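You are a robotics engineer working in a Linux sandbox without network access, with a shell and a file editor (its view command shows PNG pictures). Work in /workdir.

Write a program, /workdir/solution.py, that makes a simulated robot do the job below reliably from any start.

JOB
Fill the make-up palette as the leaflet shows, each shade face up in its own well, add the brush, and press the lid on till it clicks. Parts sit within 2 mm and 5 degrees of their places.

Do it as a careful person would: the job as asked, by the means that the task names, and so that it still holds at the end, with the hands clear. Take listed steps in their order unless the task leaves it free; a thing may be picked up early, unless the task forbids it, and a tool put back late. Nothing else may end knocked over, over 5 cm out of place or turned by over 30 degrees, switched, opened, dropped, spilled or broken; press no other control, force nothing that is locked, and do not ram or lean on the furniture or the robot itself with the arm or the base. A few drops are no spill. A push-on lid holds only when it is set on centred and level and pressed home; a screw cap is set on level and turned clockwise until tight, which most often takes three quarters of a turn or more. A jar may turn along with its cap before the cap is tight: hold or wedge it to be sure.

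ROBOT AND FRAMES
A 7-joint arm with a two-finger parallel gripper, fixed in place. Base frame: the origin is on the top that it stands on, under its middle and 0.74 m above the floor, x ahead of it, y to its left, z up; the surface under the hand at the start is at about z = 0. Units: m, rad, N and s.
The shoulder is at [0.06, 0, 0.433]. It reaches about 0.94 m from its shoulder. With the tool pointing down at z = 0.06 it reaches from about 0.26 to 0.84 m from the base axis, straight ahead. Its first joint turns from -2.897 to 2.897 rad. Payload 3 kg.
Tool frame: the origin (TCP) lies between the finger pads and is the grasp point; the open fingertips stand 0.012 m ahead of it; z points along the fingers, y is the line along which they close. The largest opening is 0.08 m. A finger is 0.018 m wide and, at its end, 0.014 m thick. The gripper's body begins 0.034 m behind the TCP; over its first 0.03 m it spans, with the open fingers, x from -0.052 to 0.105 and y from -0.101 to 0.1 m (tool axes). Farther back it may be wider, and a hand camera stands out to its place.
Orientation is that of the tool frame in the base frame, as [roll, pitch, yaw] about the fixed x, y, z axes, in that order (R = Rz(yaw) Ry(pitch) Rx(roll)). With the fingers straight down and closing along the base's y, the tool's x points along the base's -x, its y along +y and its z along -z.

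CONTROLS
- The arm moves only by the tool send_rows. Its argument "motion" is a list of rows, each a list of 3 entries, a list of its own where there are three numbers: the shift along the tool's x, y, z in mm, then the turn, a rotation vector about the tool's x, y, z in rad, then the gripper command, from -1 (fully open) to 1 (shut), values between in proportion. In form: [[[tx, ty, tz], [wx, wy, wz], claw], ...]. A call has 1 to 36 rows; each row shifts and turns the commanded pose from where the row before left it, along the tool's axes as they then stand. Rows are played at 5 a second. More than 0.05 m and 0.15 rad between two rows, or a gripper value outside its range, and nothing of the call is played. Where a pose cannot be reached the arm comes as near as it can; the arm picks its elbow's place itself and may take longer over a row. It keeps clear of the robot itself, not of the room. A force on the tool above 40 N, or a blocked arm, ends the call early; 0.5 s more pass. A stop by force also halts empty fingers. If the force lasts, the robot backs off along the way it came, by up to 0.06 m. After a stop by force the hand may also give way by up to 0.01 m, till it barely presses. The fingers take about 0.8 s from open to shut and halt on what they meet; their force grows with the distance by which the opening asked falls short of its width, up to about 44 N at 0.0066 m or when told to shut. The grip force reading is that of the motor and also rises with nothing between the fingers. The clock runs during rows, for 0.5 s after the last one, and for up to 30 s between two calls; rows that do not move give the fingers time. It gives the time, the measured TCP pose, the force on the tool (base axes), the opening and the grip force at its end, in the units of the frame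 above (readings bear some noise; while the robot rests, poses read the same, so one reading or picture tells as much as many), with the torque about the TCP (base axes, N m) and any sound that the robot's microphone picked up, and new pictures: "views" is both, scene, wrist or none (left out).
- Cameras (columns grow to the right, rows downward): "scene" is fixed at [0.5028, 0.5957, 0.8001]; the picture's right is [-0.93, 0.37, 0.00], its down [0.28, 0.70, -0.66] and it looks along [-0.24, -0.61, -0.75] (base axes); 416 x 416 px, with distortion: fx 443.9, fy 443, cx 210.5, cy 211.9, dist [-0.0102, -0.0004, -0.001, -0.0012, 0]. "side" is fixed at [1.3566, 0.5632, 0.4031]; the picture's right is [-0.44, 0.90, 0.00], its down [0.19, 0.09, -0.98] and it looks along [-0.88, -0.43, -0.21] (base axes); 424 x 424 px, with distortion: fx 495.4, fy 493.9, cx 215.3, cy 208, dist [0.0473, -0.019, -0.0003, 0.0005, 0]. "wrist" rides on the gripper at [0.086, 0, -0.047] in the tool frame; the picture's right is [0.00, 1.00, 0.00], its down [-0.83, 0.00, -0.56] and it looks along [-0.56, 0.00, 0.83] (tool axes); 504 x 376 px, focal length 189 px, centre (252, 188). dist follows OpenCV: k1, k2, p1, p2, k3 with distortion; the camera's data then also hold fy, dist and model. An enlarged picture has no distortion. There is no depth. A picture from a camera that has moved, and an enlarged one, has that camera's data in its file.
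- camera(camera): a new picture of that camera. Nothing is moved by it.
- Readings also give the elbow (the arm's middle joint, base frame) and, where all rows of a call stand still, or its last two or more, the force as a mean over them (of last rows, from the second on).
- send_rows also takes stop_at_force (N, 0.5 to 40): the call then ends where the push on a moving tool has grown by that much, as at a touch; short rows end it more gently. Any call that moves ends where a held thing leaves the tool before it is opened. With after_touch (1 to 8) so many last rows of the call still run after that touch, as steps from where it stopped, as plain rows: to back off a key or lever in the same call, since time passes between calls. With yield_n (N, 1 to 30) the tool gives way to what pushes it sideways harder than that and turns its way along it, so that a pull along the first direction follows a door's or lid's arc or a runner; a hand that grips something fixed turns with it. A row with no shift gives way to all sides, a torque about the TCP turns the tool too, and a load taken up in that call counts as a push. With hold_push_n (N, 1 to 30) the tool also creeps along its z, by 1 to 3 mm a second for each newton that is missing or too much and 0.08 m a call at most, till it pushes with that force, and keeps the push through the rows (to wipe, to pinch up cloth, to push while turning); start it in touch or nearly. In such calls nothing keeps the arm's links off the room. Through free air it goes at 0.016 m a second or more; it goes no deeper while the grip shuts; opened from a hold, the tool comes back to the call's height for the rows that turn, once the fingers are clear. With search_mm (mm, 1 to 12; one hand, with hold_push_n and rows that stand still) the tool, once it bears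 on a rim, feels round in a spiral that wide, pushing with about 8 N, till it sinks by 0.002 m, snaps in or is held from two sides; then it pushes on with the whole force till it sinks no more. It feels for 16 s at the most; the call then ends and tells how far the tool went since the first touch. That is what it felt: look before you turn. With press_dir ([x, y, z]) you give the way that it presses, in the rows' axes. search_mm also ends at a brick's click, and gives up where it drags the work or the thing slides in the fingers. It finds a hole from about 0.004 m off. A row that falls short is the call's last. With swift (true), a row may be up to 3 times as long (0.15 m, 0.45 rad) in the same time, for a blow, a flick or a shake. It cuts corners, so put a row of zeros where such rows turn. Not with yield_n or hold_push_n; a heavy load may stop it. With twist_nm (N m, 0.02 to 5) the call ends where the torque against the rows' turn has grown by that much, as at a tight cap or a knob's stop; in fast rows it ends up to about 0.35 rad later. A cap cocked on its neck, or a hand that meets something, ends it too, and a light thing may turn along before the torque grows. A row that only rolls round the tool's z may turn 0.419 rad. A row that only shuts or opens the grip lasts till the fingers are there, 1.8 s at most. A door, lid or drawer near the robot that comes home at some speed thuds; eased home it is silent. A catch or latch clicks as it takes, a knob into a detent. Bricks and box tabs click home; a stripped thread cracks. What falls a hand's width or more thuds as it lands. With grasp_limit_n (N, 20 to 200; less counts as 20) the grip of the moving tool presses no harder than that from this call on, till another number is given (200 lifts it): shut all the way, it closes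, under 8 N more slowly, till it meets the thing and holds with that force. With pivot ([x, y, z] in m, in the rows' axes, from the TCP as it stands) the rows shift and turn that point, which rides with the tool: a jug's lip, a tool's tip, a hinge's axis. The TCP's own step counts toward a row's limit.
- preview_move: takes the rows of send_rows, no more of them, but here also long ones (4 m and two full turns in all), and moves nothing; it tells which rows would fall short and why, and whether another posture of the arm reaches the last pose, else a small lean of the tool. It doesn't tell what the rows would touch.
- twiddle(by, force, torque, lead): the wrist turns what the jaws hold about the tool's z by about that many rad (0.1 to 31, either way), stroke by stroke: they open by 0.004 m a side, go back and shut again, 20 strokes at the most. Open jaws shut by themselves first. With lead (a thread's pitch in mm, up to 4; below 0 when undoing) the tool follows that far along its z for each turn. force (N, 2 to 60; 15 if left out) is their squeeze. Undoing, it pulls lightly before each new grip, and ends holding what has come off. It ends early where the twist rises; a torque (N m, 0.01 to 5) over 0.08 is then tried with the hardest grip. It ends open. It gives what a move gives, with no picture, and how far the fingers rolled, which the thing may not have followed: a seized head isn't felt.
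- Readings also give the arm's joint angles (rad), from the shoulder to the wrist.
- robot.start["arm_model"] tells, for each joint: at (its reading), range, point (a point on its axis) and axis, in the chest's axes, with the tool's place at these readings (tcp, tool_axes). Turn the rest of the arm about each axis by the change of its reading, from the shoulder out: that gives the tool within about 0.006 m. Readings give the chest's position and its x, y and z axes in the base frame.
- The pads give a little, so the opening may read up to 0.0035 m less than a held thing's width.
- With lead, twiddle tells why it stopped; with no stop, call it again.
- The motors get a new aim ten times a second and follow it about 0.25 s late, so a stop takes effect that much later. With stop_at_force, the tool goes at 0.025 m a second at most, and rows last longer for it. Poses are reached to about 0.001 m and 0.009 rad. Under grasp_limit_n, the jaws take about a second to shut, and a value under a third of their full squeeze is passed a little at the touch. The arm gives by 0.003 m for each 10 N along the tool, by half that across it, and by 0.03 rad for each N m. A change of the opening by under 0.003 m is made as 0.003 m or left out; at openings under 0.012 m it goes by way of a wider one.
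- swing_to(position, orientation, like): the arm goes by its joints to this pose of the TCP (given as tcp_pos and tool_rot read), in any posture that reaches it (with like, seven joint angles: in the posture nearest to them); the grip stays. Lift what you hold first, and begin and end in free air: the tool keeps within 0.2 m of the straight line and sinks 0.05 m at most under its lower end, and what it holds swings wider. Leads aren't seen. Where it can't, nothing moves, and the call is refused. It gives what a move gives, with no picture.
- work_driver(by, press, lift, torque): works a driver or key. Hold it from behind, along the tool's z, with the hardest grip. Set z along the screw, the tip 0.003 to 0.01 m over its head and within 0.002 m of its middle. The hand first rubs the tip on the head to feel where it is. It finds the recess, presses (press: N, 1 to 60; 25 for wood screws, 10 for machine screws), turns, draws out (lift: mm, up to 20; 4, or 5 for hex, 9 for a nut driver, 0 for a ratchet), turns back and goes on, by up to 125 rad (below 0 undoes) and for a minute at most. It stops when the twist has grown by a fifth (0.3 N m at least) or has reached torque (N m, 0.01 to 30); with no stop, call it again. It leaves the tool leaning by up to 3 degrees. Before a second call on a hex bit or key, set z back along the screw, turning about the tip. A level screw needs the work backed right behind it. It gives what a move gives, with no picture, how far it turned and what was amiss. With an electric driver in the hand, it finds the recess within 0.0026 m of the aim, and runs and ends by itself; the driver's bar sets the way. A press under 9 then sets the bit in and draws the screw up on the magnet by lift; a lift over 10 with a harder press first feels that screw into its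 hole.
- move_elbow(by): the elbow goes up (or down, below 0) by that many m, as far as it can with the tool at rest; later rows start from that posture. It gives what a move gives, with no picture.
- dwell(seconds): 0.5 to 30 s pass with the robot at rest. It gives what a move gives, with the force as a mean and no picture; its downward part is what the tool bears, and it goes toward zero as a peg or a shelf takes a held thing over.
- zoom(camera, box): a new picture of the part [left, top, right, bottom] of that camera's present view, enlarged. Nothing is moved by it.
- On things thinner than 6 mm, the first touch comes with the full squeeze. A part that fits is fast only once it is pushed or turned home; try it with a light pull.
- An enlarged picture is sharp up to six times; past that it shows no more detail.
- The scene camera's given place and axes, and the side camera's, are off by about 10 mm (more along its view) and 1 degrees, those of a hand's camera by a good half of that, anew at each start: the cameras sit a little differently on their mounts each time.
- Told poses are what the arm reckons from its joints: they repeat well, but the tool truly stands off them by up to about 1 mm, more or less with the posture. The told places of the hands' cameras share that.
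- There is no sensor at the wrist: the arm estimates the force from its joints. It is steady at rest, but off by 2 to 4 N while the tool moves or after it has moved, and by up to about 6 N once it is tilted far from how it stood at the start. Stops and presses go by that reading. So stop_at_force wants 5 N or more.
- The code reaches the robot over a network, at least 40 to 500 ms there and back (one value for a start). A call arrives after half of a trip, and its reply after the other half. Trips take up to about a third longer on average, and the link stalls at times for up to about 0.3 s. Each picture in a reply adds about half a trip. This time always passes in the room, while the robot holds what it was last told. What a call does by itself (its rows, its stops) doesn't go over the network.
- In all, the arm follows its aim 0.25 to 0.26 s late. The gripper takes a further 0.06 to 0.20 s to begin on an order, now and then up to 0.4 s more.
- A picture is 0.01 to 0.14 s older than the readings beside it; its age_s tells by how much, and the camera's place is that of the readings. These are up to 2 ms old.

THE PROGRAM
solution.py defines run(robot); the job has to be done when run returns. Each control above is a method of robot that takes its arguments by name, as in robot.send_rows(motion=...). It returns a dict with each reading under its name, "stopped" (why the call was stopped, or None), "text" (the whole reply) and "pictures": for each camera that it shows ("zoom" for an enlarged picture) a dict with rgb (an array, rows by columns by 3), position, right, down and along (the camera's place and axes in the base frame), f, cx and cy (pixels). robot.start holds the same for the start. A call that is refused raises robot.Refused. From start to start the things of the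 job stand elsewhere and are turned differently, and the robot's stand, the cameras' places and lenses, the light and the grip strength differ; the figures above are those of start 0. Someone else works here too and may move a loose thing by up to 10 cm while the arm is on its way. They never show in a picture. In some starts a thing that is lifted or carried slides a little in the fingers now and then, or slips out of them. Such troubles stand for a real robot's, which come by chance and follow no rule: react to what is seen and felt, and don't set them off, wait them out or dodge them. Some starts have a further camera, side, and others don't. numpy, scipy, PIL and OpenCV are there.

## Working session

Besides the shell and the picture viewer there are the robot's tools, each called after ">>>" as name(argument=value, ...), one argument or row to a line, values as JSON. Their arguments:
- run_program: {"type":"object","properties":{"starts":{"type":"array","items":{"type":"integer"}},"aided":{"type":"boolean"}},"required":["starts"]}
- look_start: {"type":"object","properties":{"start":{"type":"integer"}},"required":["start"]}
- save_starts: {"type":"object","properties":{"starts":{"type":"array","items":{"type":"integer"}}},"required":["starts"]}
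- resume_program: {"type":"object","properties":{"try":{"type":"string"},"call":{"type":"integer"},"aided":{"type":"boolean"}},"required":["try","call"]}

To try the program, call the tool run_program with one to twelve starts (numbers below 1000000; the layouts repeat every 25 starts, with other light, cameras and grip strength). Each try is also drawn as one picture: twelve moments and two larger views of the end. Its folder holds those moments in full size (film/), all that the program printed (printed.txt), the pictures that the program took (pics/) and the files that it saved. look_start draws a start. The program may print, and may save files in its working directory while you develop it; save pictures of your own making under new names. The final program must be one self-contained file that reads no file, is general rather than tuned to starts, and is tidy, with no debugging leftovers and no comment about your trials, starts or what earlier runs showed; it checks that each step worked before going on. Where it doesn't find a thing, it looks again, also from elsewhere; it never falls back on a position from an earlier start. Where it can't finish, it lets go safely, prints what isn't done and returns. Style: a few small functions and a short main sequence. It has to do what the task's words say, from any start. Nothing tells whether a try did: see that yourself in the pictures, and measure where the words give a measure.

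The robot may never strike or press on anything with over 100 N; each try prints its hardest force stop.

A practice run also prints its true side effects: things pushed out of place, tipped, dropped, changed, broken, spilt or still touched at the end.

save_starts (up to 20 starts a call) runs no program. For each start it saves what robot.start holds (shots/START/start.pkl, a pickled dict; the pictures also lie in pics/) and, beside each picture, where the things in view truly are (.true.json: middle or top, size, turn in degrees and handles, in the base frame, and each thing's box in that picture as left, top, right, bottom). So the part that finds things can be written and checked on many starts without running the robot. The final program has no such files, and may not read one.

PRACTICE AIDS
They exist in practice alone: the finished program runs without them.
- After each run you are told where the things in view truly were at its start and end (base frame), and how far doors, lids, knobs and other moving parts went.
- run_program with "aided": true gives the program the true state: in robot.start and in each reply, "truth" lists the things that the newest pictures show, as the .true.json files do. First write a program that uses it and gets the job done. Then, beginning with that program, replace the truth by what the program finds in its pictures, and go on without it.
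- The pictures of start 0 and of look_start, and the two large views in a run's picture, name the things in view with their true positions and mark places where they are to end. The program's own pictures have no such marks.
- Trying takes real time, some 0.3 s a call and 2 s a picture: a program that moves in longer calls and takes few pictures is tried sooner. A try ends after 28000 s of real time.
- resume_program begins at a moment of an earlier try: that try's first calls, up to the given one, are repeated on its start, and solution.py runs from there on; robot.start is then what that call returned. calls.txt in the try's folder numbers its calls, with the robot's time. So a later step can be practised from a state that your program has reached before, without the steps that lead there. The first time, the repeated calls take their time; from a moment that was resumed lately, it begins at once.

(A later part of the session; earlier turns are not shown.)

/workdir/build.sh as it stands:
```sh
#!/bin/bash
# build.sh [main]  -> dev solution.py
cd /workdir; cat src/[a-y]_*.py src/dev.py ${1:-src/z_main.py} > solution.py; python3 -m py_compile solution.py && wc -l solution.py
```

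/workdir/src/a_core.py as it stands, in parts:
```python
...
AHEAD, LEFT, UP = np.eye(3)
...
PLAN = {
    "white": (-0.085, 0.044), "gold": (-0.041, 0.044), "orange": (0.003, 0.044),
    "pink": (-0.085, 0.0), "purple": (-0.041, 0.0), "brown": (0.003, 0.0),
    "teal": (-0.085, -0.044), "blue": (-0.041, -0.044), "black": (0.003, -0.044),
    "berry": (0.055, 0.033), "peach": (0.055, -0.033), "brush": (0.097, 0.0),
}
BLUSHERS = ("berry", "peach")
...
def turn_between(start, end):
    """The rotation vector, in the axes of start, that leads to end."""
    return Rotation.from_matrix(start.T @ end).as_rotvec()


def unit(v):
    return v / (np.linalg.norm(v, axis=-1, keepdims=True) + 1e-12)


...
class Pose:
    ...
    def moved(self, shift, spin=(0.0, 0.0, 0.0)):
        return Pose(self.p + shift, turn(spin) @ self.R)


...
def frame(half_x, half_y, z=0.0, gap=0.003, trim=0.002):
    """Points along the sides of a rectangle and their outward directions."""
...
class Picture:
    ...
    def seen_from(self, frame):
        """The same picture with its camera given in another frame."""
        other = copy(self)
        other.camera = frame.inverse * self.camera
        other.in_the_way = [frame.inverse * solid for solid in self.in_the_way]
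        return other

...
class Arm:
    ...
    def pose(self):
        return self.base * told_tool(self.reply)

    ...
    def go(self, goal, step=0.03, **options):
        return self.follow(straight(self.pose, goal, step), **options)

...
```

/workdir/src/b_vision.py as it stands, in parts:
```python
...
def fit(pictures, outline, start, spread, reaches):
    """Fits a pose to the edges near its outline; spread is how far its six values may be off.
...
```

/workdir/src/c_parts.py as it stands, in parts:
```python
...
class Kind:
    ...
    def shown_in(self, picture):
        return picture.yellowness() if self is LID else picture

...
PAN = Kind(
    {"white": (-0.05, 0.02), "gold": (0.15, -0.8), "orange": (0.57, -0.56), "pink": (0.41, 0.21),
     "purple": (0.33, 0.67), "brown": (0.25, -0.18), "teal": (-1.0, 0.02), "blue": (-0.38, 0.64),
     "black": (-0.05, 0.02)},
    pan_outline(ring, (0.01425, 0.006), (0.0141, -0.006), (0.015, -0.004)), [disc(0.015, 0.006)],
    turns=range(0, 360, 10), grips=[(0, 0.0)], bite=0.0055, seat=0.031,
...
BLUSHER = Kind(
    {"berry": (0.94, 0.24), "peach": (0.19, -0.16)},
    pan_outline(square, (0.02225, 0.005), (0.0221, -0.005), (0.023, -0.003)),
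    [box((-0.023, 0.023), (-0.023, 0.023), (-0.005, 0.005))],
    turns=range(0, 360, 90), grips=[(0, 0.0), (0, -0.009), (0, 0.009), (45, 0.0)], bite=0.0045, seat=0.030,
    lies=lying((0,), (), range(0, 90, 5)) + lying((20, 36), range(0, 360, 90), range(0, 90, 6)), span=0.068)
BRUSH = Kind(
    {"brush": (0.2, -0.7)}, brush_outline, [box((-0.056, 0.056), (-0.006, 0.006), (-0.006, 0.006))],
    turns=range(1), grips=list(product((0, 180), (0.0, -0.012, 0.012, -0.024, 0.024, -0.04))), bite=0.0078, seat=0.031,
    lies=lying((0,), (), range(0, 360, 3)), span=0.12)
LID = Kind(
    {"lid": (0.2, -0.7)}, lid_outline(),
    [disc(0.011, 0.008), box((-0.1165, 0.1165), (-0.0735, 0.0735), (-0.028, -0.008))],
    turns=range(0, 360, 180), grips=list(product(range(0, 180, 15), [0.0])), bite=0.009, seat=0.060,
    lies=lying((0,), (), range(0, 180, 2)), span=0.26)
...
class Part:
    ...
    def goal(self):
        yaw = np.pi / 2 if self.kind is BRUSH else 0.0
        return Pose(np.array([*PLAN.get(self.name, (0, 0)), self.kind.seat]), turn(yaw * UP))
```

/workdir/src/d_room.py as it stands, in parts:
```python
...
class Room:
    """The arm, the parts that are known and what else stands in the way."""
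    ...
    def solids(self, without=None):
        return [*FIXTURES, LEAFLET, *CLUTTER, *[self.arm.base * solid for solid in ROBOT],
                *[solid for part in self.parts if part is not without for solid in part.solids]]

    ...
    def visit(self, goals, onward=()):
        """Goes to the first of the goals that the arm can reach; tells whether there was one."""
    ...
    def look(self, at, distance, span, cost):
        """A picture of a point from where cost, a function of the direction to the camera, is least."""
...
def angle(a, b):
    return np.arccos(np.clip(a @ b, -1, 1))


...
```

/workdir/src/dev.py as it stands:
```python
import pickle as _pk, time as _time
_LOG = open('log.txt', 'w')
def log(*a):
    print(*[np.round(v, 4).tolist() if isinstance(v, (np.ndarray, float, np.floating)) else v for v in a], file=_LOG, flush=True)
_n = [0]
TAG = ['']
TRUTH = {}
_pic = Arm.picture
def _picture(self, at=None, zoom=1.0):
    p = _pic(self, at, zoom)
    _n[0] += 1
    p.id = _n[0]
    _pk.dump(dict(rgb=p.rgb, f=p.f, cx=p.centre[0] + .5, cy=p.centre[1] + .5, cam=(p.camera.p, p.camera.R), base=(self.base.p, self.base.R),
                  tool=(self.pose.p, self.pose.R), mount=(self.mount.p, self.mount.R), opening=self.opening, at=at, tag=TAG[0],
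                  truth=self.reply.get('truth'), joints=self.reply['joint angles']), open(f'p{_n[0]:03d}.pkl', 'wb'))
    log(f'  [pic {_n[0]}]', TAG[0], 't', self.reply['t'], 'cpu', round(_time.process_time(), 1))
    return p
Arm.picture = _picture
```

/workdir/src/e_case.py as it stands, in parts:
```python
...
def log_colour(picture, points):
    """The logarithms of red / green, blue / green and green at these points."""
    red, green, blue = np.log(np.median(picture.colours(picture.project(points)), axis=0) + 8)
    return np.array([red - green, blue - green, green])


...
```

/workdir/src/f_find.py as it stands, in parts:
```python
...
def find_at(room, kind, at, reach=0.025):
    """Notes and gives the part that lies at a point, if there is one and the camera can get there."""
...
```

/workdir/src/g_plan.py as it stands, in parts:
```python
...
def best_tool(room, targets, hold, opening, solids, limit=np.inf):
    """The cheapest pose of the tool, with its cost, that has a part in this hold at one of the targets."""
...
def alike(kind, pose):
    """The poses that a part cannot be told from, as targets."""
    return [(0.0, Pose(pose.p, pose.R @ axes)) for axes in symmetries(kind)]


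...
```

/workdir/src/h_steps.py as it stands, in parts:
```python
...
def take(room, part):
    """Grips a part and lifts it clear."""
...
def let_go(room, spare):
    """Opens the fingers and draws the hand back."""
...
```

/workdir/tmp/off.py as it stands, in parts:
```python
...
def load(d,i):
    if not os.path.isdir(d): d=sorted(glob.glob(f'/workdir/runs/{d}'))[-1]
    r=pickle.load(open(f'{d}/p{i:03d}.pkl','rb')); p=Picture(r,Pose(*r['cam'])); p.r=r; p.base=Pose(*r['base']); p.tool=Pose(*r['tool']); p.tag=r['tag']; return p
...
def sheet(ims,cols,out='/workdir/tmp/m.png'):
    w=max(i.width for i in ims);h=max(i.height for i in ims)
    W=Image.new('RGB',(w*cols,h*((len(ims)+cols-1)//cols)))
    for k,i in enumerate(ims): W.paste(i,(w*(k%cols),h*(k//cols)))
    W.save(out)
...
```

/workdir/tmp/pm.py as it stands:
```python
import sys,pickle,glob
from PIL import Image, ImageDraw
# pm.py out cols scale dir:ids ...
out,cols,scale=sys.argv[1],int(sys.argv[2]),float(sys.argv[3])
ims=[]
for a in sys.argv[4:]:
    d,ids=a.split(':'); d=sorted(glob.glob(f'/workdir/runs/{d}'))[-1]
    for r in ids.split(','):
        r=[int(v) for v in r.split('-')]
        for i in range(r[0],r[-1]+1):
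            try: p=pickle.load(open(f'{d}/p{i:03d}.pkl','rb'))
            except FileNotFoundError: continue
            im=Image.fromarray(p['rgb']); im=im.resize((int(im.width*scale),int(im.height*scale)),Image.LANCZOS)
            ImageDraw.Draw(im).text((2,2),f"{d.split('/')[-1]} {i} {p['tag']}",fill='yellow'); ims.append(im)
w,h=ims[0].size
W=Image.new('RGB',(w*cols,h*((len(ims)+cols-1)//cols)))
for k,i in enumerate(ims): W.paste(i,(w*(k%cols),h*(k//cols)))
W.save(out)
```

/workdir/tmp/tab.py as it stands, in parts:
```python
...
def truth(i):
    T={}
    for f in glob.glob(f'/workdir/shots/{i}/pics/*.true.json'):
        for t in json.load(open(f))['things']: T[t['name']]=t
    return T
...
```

View /workdir/tmp/m.png

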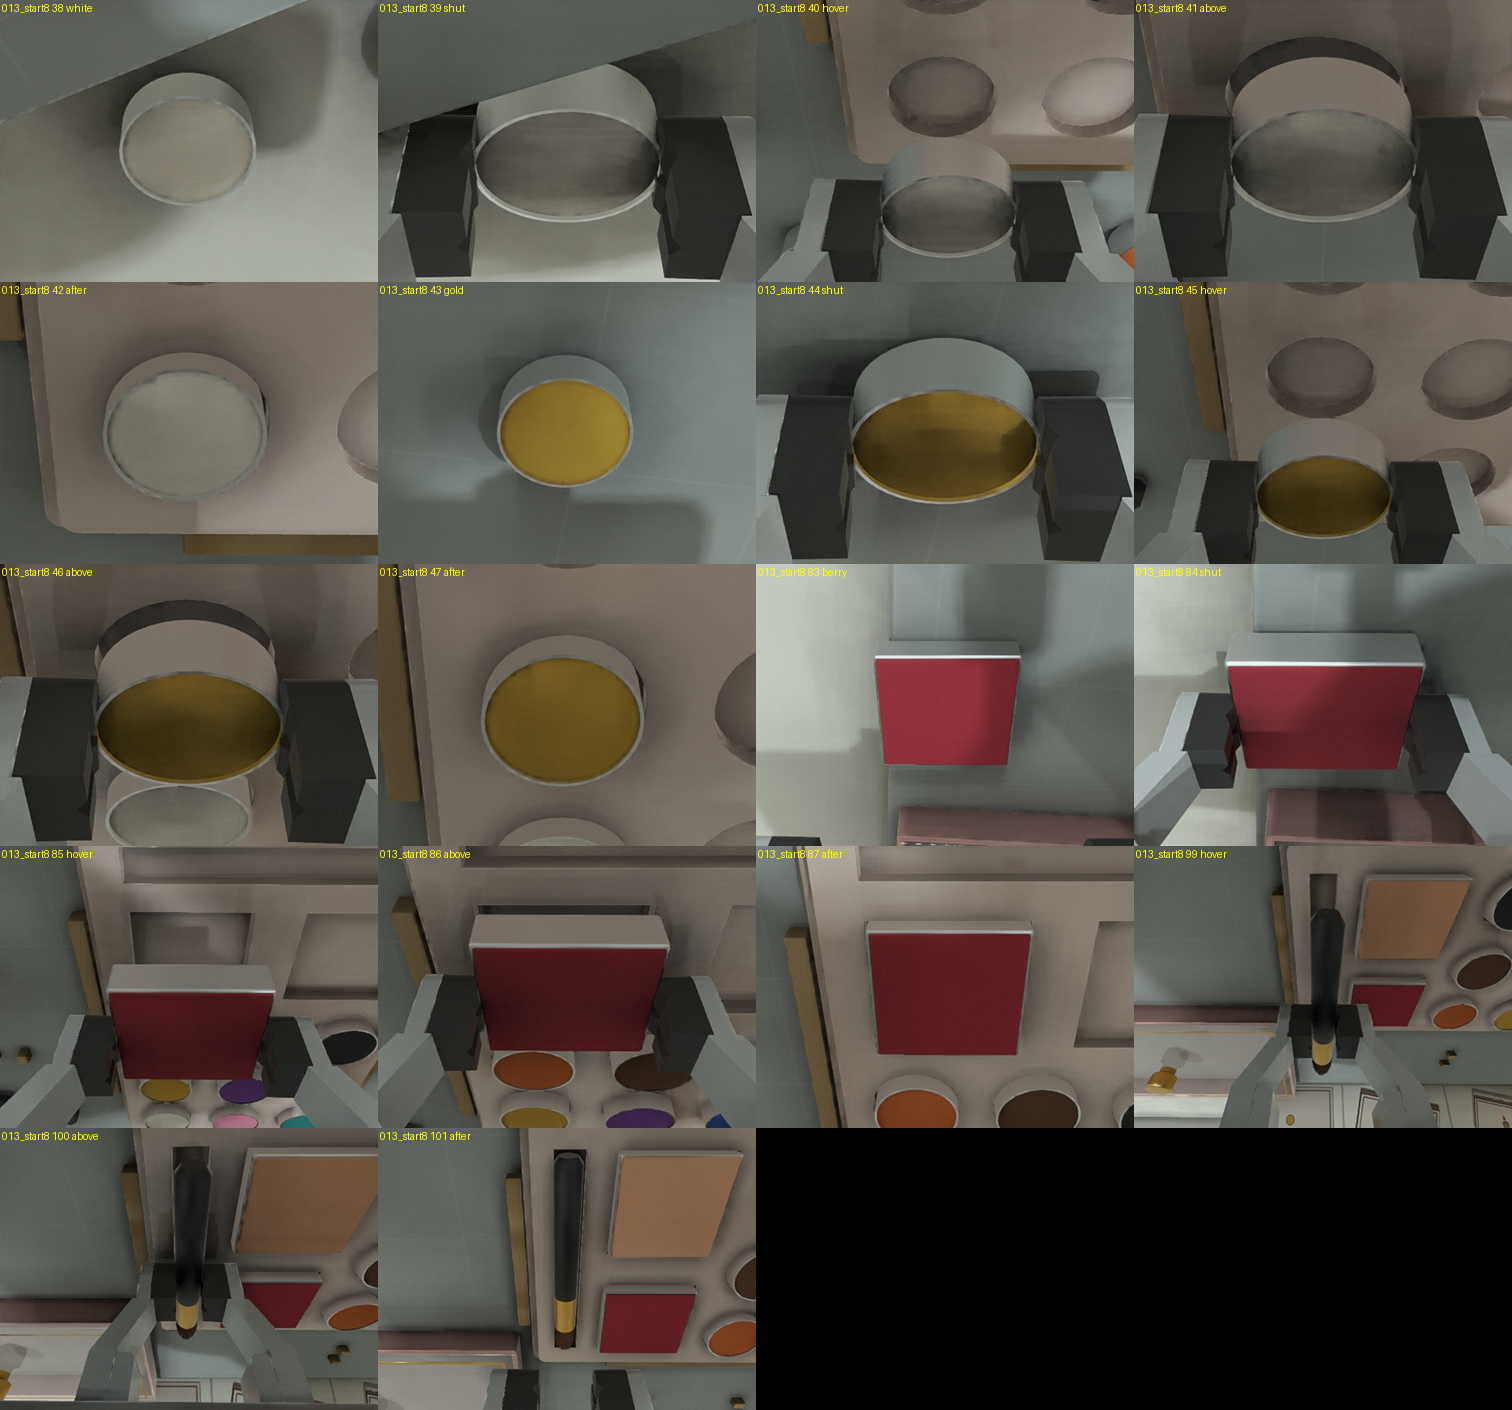

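```bash
cd /workdir; cat >> src/dev.py <<'E'
def resume(robot, run, pic):
    r = _pk.load(open(f'/workdir/runs/{run}/p{pic:03d}.pkl', 'rb'))
    reply = robot.camera(camera="wrist")
    class Proxy:
        start = reply
        def __getattr__(self, k): return getattr(robot, k)
    room = Room(Proxy())
    room.arm.base = Pose(*r['base']); room.arm.mount_error = room.arm.told_mount.inverse * Pose(*r['mount'])
    room.arm.claw = 1 - reply['opening'] / 0.04
    room.case_colour = r.get('case_colour')
    return room
E
grep -A6 'inspect lid' runs/013_start8/log.txt | head -12; grep 'FOUND lid' runs/013_start8/log.txt
cat > tmp/main5.py <<'E'

def run(robot):
    room = resume(robot, '013_start8', 101)
    arm = room.arm
    for name in PLAN:
        kind = BRUSH if name == 'brush' else BLUSHER if name in BLUSHERS else PAN
        p = Part(kind, None, name, True); p.pose = p.goal.moved(0.002 * UP); room.parts.append(p)
    pic = room.look(np.array([0, 0, 0.032]), 0.27, 0.3, from_overhead)
    room.case_colour = log_colour(pic, frame(0.11, 0.066, 0.032)[0])
    TAG[0] = 'side'
    room.look(np.array([-0.117, -0.05, 0.03]), 0.13, 0.05, lambda d: angle(d, unit(np.array([-0.3, -1, 0.5]))))
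    TAG[0] = 'lid'
    lid = find_at(room, LID, np.array([0.243, 0.13, 0.046]))
    take(room, lid)
    held = room.held
    picture = LID.shown_in(room.picture(arm.pose(held.pose.p), 0.26))
    seen, support = fit([picture.seen_from(arm.pose)], LID.outline, held.pose, [0.002] * 3 + [0.05] * 3, (0.004, 0.003, 0.002, 0.001, 0.001))
    log('   in hand', (seen.p - held.pose.p) * 1e3, turn_between(held.pose.R, seen.R), support, held.pose.p)
    _, tool = best_tool(room, alike(LID, held.goal), held.pose, 0.03, room.solids())
    room.visit([tool.moved(0.03 * UP)], onward=[tool])
    TAG[0] = 'hover'
    picture = LID.shown_in(room.picture(arm.pose(held.pose.p), 0.26))
    seen, support = fit([picture.seen_from(arm.pose)], LID.outline, held.pose, [0.002] * 3 + [0.05] * 3, (0.004, 0.003, 0.002, 0.001, 0.001))
    log('   in hand', (seen.p - held.pose.p) * 1e3, turn_between(held.pose.R, seen.R), support, held.pose.p)
    arm.go(tool.moved(0.012 * UP), 0.008)
    TAG[0] = 'above'; room.picture(arm.pose(held.pose.p), 0.26)
    for dz in (0.006, 0.003, 0.001, -0.001, -0.002, -0.003, -0.004, -0.005, -0.006, -0.007, -0.008, -0.009, -0.010):
        stopped = arm.go(tool.moved(dz * UP), 0.001, stop_at_force=7)
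        log('  dz', dz, stopped, (arm.pose.p - tool.p) * 1e3, np.array(arm.reply["contact_force"]), np.array(arm.reply["torque"]), arm.reply.get("sound"))
        if stopped: break
    TAG[0] = 'touch'; room.picture(arm.pose(held.pose.p), 0.26)
    for f in (10, 20, 30):
        arm.reply = arm.robot.send_rows(motion=[[[0, 0, 0], [0, 0, 0], arm.claw]] * 8, hold_push_n=f)
        log('  press', f, arm.reply['stopped'], (arm.pose.p - tool.p) * 1e3, np.array(arm.reply["contact_force"]), np.array(arm.reply["torque"]), arm.reply.get("sound"), arm.reply.keys())
        log(arm.reply['text'])
    TAG[0] = 'pressed'; room.picture(arm.pose(held.pose.p), 0.26)
    let_go(room, 0.02)
    TAG[0] = 'side'
    room.look(np.array([-0.117, -0.05, 0.03]), 0.13, 0.05, lambda d: angle(d, unit(np.array([-0.3, -1, 0.5]))))
    picture = LID.shown_in(room.look(np.array([0, 0, 0.05]), 0.27, 0.3, from_overhead))
    seen, support = fit([picture], LID.outline, held.goal, [0.004] * 3 + [0.05] * 3, (0.006, 0.004, 0.003, 0.002, 0.001, 0.001))
    log('   seated', seen.p * 1e3, turn_between(np.eye(3), seen.R), support)
E
./build.sh tmp/main5.py
```

```text
  inspect lid [0.248, 0.129, 0.046] -> [0.2445, 0.131, 0.0465] 0.9768 0.5854
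   shade lid [0.13109999895095825, -0.6334999799728394, -0.16580000519752502]
   visit [0.2073, 0.0771, 0.2195] ok
  [pic 17] search t 75.1 cpu 7.0
     2nd [0.2421, 0.1304, 0.0449] 0.618 0.6627
   shade lid [0.1289999932050705, -0.628000020980835, -0.17350000143051147]
FOUND lid [0.2421, 0.1304, 0.046] 0.0 -0.066
FOUND lid [0.2421, 0.1304, 0.046] 0.0 -0.066
1350 solution.py
```

>>> resume_program(
  try="013_start8",
  call=370,
)

```text
start 8: the program crashed; ended at 473 s after 1 calls; force stops 0; side effects: none; picture: runs/014_start8/film.png
truly, at the start (base frame, m): white eyeshadow pan middle [0.488, 0.334, 0.006], turned -91.0 degrees; gold eyeshadow pan middle [0.561, 0.05, 0.024], turned 167.0 degrees; orange eyeshadow pan middle [0.46, 0.144, 0.024], turned 42.0 degrees; pink eyeshadow pan middle [0.652, 0.021, 0.024], turned 45.0 degrees; purple eyeshadow pan middle [0.552, 0.268, 0.024], turned 9.0 degrees; brown eyeshadow pan middle [0.442, 0.292, 0.006], turned -3.0 degrees; teal eyeshadow pan middle [0.316, 0.122, 0.024], turned -104.0 degrees; blue eyeshadow pan middle [0.338, 0.177, 0.006], turned 175.0 degrees; black eyeshadow pan middle [0.562, 0.152, 0.024], turned 8.0 degrees; berry blusher pan middle [0.12, -0.255, 0.023], turned -41.0 degrees; peach blusher pan middle [0.178, -0.093, 0.023], turned -134.0 degrees; small eyeshadow brush middle [0.542, -0.063, 0.024], turned -65.0 degrees; clear palette lid middle [0.285, -0.275, 0.036], turned -135.0 degrees; empty palette case middle [0.365, -0.011, 0.025], turned -135.0 degrees
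truly, at the end (base frame, m): white eyeshadow pan middle [0.455, 0.017, 0.033], turned -157.0 degrees; gold eyeshadow pan middle [0.425, -0.013, 0.033], turned 160.0 degrees; orange eyeshadow pan middle [0.393, -0.044, 0.033], turned 11.0 degrees; pink eyeshadow pan middle [0.424, 0.049, 0.033], turned 40.0 degrees; purple eyeshadow pan middle [0.393, 0.019, 0.033], turned 18.0 degrees; brown eyeshadow pan middle [0.362, -0.013, 0.033], turned -102.0 degrees; teal eyeshadow pan middle [0.393, 0.081, 0.033], turned -94.0 degrees; blue eyeshadow pan middle [0.362, 0.049, 0.033], turned 139.0 degrees; black eyeshadow pan middle [0.331, 0.019, 0.033], turned 33.0 degrees; berry blusher pan middle [0.348, -0.073, 0.032], turned 45.0 degrees; peach blusher pan middle [0.301, -0.026, 0.032], turned -45.0 degrees; small eyeshadow brush middle [0.295, -0.08, 0.033], turned -45.0 degrees; clear palette lid middle [0.285, -0.275, 0.036], turned -135.0 degrees; empty palette case middle [0.364, -0.011, 0.025], turned -135.0 degrees; palette work board middle [0.393, -0.039, 0.013], turned -135.0 degrees; palette leaflet middle [0.595, -0.241, 0.133], turned -135.0 degrees
Traceback (most recent call last):
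  File "solution.py", line 1311, in run
    room = resume(robot, '013_start8', 101)
  File "solution.py", line 1304, in resume
    room = Room(Proxy())
  File "solution.py", line 625, in __init__
    self.arm, self.parts, self.case_colour = Arm(robot), [], None
                                             ~~~^^^^^^^
  File "solution.py", line 275, in __init__
    self.told_mount = told_tool(robot.start).inverse * told_camera(self.lens)
                      ~~~~~~~~~^^^^^^^^^^^^^
  File "solution.py", line 236, in told_tool
    return Pose(np.array(reply["tcp_pos"]), Rotation.from_euler("xyz", reply["tool_rot"]).as_matrix())
                         ~~~~~^^^^^^^^^^^
KeyError: 'tcp_pos'
```

```bash
cd /workdir; sed -i 's/    reply = robot.camera(camera="wrist")/    reply = dict(robot.start); reply["pictures"] = robot.camera(camera="wrist")["pictures"]/' src/dev.py; ./build.sh tmp/main5.py
```

```text
1350 solution.py
```

>>> resume_program(
  try="013_start8",
  call=370,
)

```text
start 8: the program ran to its end; ended at 536 s after 57 calls; force stops 0; side effects: none; picture: runs/015_start8/film.png
truly, at the start (base frame, m): white eyeshadow pan middle [0.488, 0.334, 0.006], turned -91.0 degrees; gold eyeshadow pan middle [0.561, 0.05, 0.024], turned 167.0 degrees; orange eyeshadow pan middle [0.46, 0.144, 0.024], turned 42.0 degrees; pink eyeshadow pan middle [0.652, 0.021, 0.024], turned 45.0 degrees; purple eyeshadow pan middle [0.552, 0.268, 0.024], turned 9.0 degrees; brown eyeshadow pan middle [0.442, 0.292, 0.006], turned -3.0 degrees; teal eyeshadow pan middle [0.316, 0.122, 0.024], turned -104.0 degrees; blue eyeshadow pan middle [0.338, 0.177, 0.006], turned 175.0 degrees; black eyeshadow pan middle [0.562, 0.152, 0.024], turned 8.0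 degrees; berry blusher pan middle [0.12, -0.255, 0.023], turned -41.0 degrees; peach blusher pan middle [0.178, -0.093, 0.023], turned -134.0 degrees; small eyeshadow brush middle [0.542, -0.063, 0.024], turned -65.0 degrees; clear palette lid middle [0.285, -0.275, 0.036], turned -135.0 degrees; empty palette case middle [0.365, -0.011, 0.025], turned -135.0 degrees
truly, at the end (base frame, m): white eyeshadow pan middle [0.456, 0.016, 0.033], turned -157.0 degrees; gold eyeshadow pan middle [0.425, -0.015, 0.033], turned 160.0 degrees; orange eyeshadow pan middle [0.394, -0.046, 0.033], turned 11.0 degrees; pink eyeshadow pan middle [0.425, 0.048, 0.033], turned 40.0 degrees; purple eyeshadow pan middle [0.395, 0.016, 0.033], turned 18.0 degrees; brown eyeshadow pan middle [0.363, -0.015, 0.033], turned -101.0 degrees; teal eyeshadow pan middle [0.394, 0.078, 0.033], turned -93.0 degrees; blue eyeshadow pan middle [0.363, 0.047, 0.033], turned 140.0 degrees; black eyeshadow pan middle [0.332, 0.016, 0.033], turned 34.0 degrees; berry blusher pan middle [0.35, -0.076, 0.032], turned 45.0 degrees; peach blusher pan middle [0.303, -0.029, 0.032], turned -45.0 degrees; small eyeshadow brush middle [0.296, -0.082, 0.033], turned -45.0 degrees; clear palette lid middle [0.365, -0.013, 0.044], turned -135.0 degrees; empty palette case middle [0.365, -0.013, 0.025], turned -135.0 degrees; palette work board middle [0.393, -0.04, 0.013], turned -135.0 degrees; palette leaflet middle [0.595, -0.241, 0.133], turned -135.0 degrees
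```

```bash
cd /workdir; grep -v visit runs/015_start8/log.txt | cut -c1-330; python3 tmp/pm.py tmp/m.png 4 0.8 015_start8:1-14
```

```text
  [pic 1]  t 475.3 cpu 0.6
   elbow [-1.361, 0.225, 1.15, 2.587, 0.023, 0.965, 0.421] [0.1551, -0.086, 0.733]
     -> [-1.141, 0.157, 0.944, 2.585, 0.12, 0.97, 0.344] [0.161, -0.0599, 0.7381] 476.6
  [pic 2] side t 481.9 cpu 0.7
  [pic 3] lid t 485.5 cpu 0.8
  inspect lid [0.243, 0.13, 0.046] -> [0.2423, 0.1299, 0.0457] 0.0843 0.7345
   shade lid [0.18170000612735748, -0.6769999861717224, -0.3880000114440918]
   elbow [1.7, 0.319, -2.36, 3.032, 0.604, 0.41, -0.295] [0.1121, 0.0509, 0.7511]
     -> [1.698, 0.321, -2.358, 3.032, 0.602, 0.408, -0.29] [0.1121, 0.0509, 0.7511] 486.6
  [pic 4] lid t 490.5 cpu 1.0
     2nd [0.2432, 0.13, 0.0455] 0.2982 0.7183
   shade lid [0.17299999296665192, -0.6912999749183655, -0.42160001397132874]
FOUND lid [0.2432, 0.13, 0.046] 0.0 0.0706
  plan lid cost 0.0085 slant 0.0 hold [0.0, 0.0, 9.0] lean 0.0 open 0.036 free 5.0
   elbow [1.374, 0.099, -2.396, 2.845, 0.19, 0.379, -1.983] [0.1091, -0.0389, 0.7539]
     -> [1.374, 0.099, -2.396, 2.845, 0.19, 0.379, -1.983] [0.1091, -0.0389, 0.7539] 493.4
  [pic 5] lid t 495.0 cpu 1.8
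   pregrasp [-0.7189, 0.0931, -0.0] [-0.0, 0.0, -0.0028] 0.6607
   at grip None [0.4341, -0.1926, 0.1994] [-0.0016, 0.002, 0.0005] [-0.9, 0.9, 1.1]
   shut 0.0209 23.3 0.022 [-0.3, 0.2, 1.5] [0.4337, -0.1934, 0.1994]
  [pic 6] shut t 500.4 cpu 1.9
  [pic 7] shut t 502.5 cpu 1.9
   in hand [0.5923, 0.1259, 0.4084] [-0.0028, -0.0004, 0.0001] 0.7909 [0.0005, -0.0, 0.0092]
   elbow [1.196, -0.517, -2.374, 2.67, -1.349, 0.358, -0.431] [0.037, -0.214, 0.6779]
     -> [1.463, -0.419, -2.609, 2.693, -1.196, 0.222, -0.518] [0.0812, -0.1968, 0.6932] 503.9
  [pic 8] hover t 506.3 cpu 2.0
   in hand [0.9054, 1.1424, 0.6156] [0.0114, 0.0007, 0.0005] 0.8084 [0.0005, -0.0, 0.0092]
  [pic 9] above t 507.6 cpu 2.0
  dz 0.006 None [0.194, 0.7989, 5.8006] [-0.6, -1.8, -1.2] [0.15, -0.06, 0.06] None
  dz 0.003 None [0.1253, -0.2619, 3.0006] [-0.3, 1.1, -1.0] [-0.11, 0.01, 0.06] None
  dz 0.001 None [-0.0859, -0.7573, 0.7006] [1.0, 1.5, -0.8] [-0.06, 0.13, 0.02] None
  dz -0.001 None [-0.088, 0.3741, -0.4994] [-1.9, 0.9, -0.3] [-0.13, -0.09, 0.0] None
  dz -0.002 None [-0.1584, 0.1618, -2.0994] [-0.8, 1.0, -1.8] [-0.14, -0.04, 0.12] None
  dz -0.003 None [-0.0164, -0.1207, -2.9994] [0.1, -0.5, -0.3] [0.03, 0.02, 0.06] None
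  dz -0.004 None [-0.1581, 0.0204, -4.1994] [0.1, -0.6, -0.1] [0.15, 0.02, 0.08] None
  dz -0.005 None [0.1247, 0.021, -4.6994] [-0.4, -0.1, -1.0] [0.03, -0.06, 0.05] None
  dz -0.006 stopped in row 2: the force on the tool changed by as much as was asked; the commanded pose now lies on the row's line, as far along as the tool got [0.4073, 0.1629, -4.6994] [-0.8, -0.1, 1.1] [-0.12, -0.1, 0.02] None
  [pic 10] touch t 517.5 cpu 2.0
  press 10 None [0.6907, -0.1194, -5.6994] [-2.2, -0.7, 6.4] [-0.18, -0.15, -0.07] None dict_keys(['stopped', 'text', 't', 'tcp_pos', 'tool_rot', 'contact_force', 'mean force', 'torque', 'opening', 'gripper_force', 'joint angles', 'elbow', "joints allow a turn about the tool's z of", 'chest position', 'chest axes', 'heard', 'pic
t: 519.7
tcp_pos: [0.364, -0.0111, 0.0635]
tool_rot: [-3.14, 0.005, -2.62]
contact_force: [-2.2, -0.7, 6.4]
mean force: [-1.92, -0.72, 7.05]
torque: [-0.18, -0.15, -0.07]
opening: 0.0211
gripper_force: 23.3
joint angles: [1.998, -0.737, -2.454, 2.656, -1.843, 0.456, 0.749]
elbow: [0.2149, -0.2152, 0.6239]
joints allow a turn about the tool's z of: [1.396, -4.538]
chest position: [0.0, 0.0001, 0.433]
chest axes: [[1.0, 0.0, 0.0001], [0.0, 1.0, 0.0], [-0.0001, 0.0, 1.0]]
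heard: snap
  press 20 None [0.6907, -0.1194, -5.7994] [-2.1, -1.7, 18.9] [-0.14, -0.07, 0.02] None dict_keys(['stopped', 'text', 't', 'tcp_pos', 'tool_rot', 'contact_force', 'mean force', 'torque', 'opening', 'gripper_force', 'joint angles', 'elbow', "joints allow a turn about the tool's z of", 'chest position', 'chest axes', 'pictures'])
t: 521.9
tcp_pos: [0.364, -0.0111, 0.0634]
tool_rot: [-3.14, 0.007, -2.618]
contact_force: [-2.1, -1.7, 18.9]
mean force: [-2.22, -1.57, 17.97]
torque: [-0.14, -0.07, 0.02]
opening: 0.0209
gripper_force: 23.1
joint angles: [1.995, -0.738, -2.452, 2.656, -1.845, 0.456, 0.75]
elbow: [0.2149, -0.2152, 0.6239]
joints allow a turn about the tool's z of: [1.396, -4.538]
chest position: [-0.0001, 0.0001, 0.433]
chest axes: [[1.0, 0.0, 0.0002], [0.0, 1.0, 0.0], [-0.0002, 0.0, 1.0]]
  press 30 None [-0.2998, 0.1616, -11.5994] [-3.7, -3.2, 28.3] [-0.12, 0.03, 0.25] None dict_keys(['stopped', 'text', 't', 'tcp_pos', 'tool_rot', 'contact_force', 'mean force', 'torque', 'opening', 'gripper_force', 'joint angles', 'elbow', "joints allow a turn about the tool's z of", 'chest position', 'chest axes', 'pictures'])
t: 524.1
tcp_pos: [0.3649, -0.0106, 0.0576]
tool_rot: [3.14, 0.004, -2.616]
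contact_force: [-3.7, -3.2, 28.3]
mean force: [-3.01, -2.15, 23.25]
torque: [-0.12, 0.03, 0.25]
opening: 0.0214
gripper_force: 21.0
joint angles: [2.002, -0.764, -2.461, 2.641, -1.854, 0.468, 0.749]
elbow: [0.218, -0.2191, 0.617]
joints allow a turn about the tool's z of: [1.745, -4.538]
chest position: [-0.0001, 0.0001, 0.433]
chest axes: [[1.0, 0.0, 0.0003], [0.0, 1.0, 0.0], [-0.0003, 0.0, 1.0]]
  [pic 11] pressed t 524.1 cpu 2.0
   opened 0.0422 [0.6, 2.0, 1.7]
   elbow [1.908, -0.536, -2.325, 2.765, -1.59, 0.379, 0.576] [0.1859, -0.178, 0.676]
     -> [2.19, -0.424, -2.571, 2.766, -1.515, 0.222, 0.569] [0.2092, -0.132, 0.6919] 529.2
  [pic 12] side t 532.4 cpu 2.2
   elbow [1.815, -1.621, -2.032, 2.731, -2.372, 1.634, 2.077] [0.2071, -0.2872, 0.381]
     -> [1.813, -1.62, -2.032, 2.733, -2.372, 1.632, 2.075] [0.2071, -0.2872, 0.381] 533.4
  [pic 13] side t 536.2 cpu 2.2
   seated [0.921, 0.6958, 55.219] [-0.0069, 0.0023, 0.0016] 0.7748
```

View /workdir/tmp/m.png

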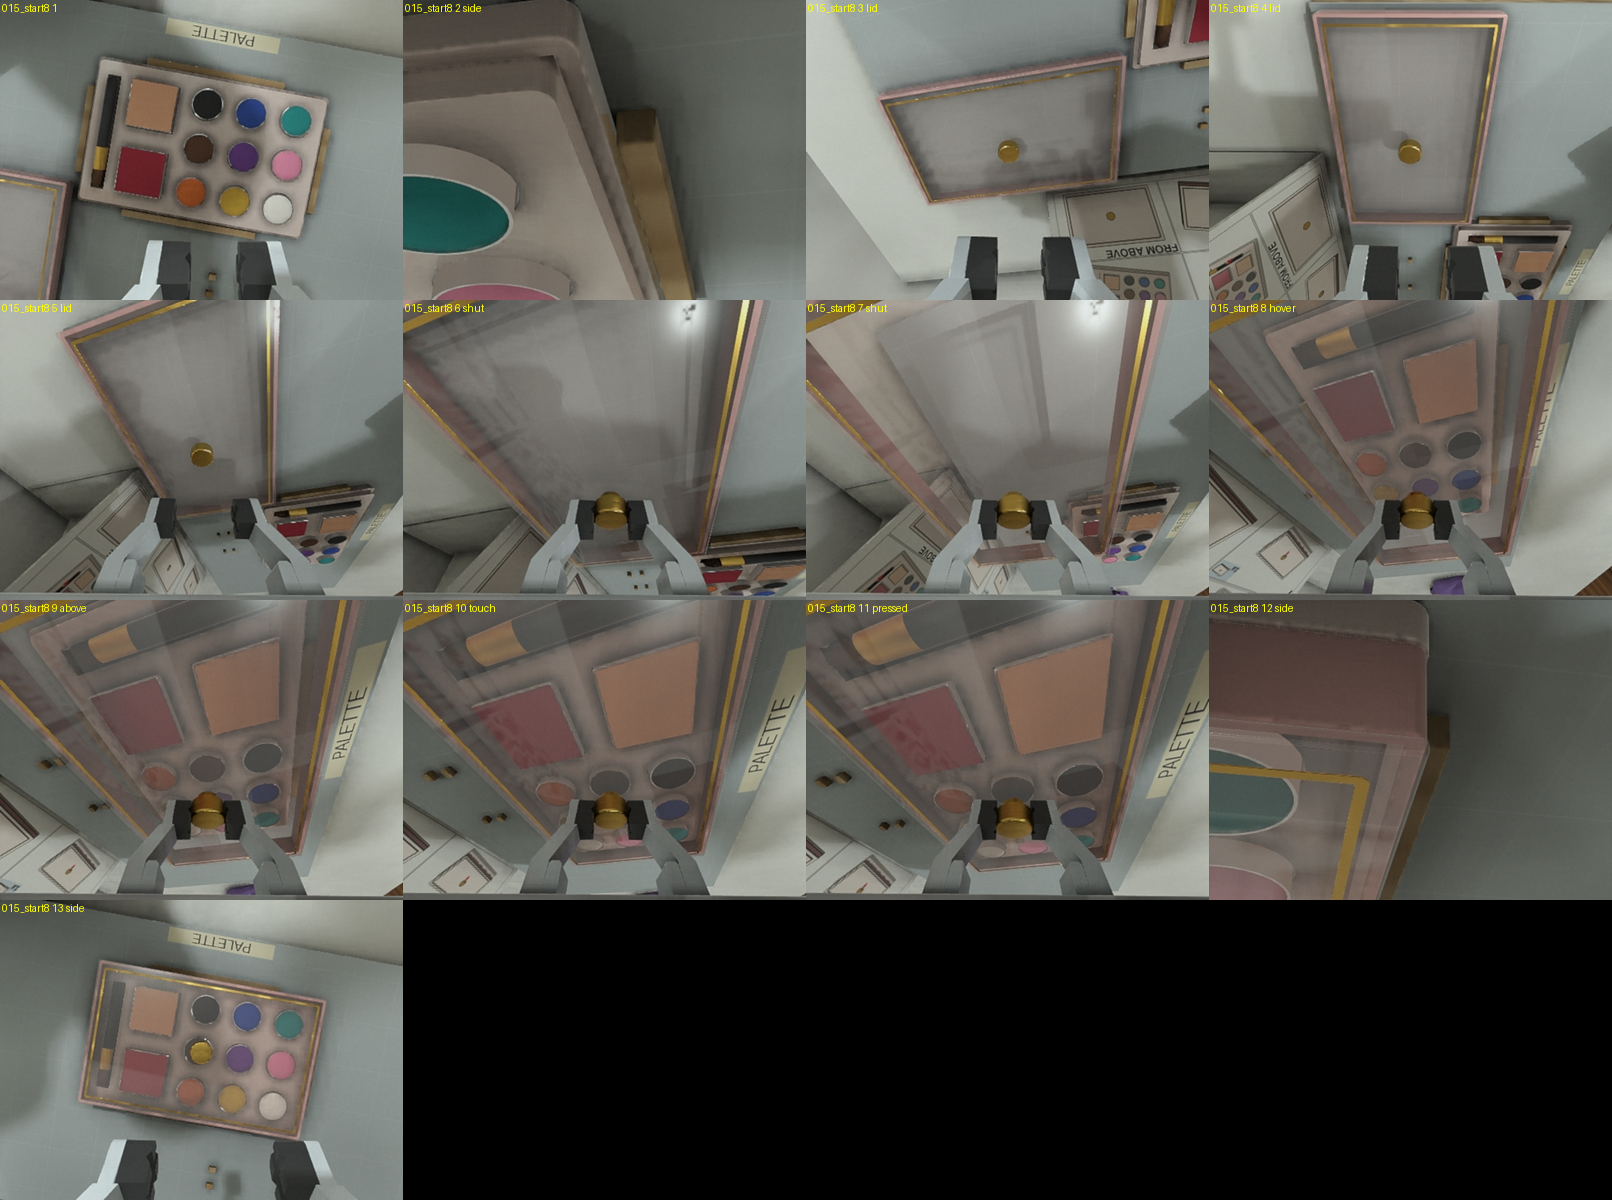

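```bash
cd /workdir
cat > tmp/w1.py <<'E'
exec(open('/workdir/tmp/off.py').read())
ims=[]
for d in sorted(glob.glob('/workdir/runs/012_*')):
    if not os.path.exists(d+'/truth.pkl'): continue
    T=pickle.load(open(d+'/truth.pkl','rb')); n=len(glob.glob(d+'/p[0-9]*.pkl'))
    for i in range(1,n+1):
        p=load(d,i)
        if 'pan' in p.tag:
            im=Image.fromarray(p.rgb).crop((64,0,440,376)).resize((260,260),Image.LANCZOS); ImageDraw.Draw(im).text((2,2),f"{d[-2:]} {i} {p.tag[:6]} t{T[p.tag]['tilt']:.0f}",fill='yellow'); ims.append(im)
print(len(ims)); sheet(ims[:30],5); sheet(ims[30:],5,'/workdir/tmp/m2.png')
E
python3 tmp/w1.py
```

```text
60
```

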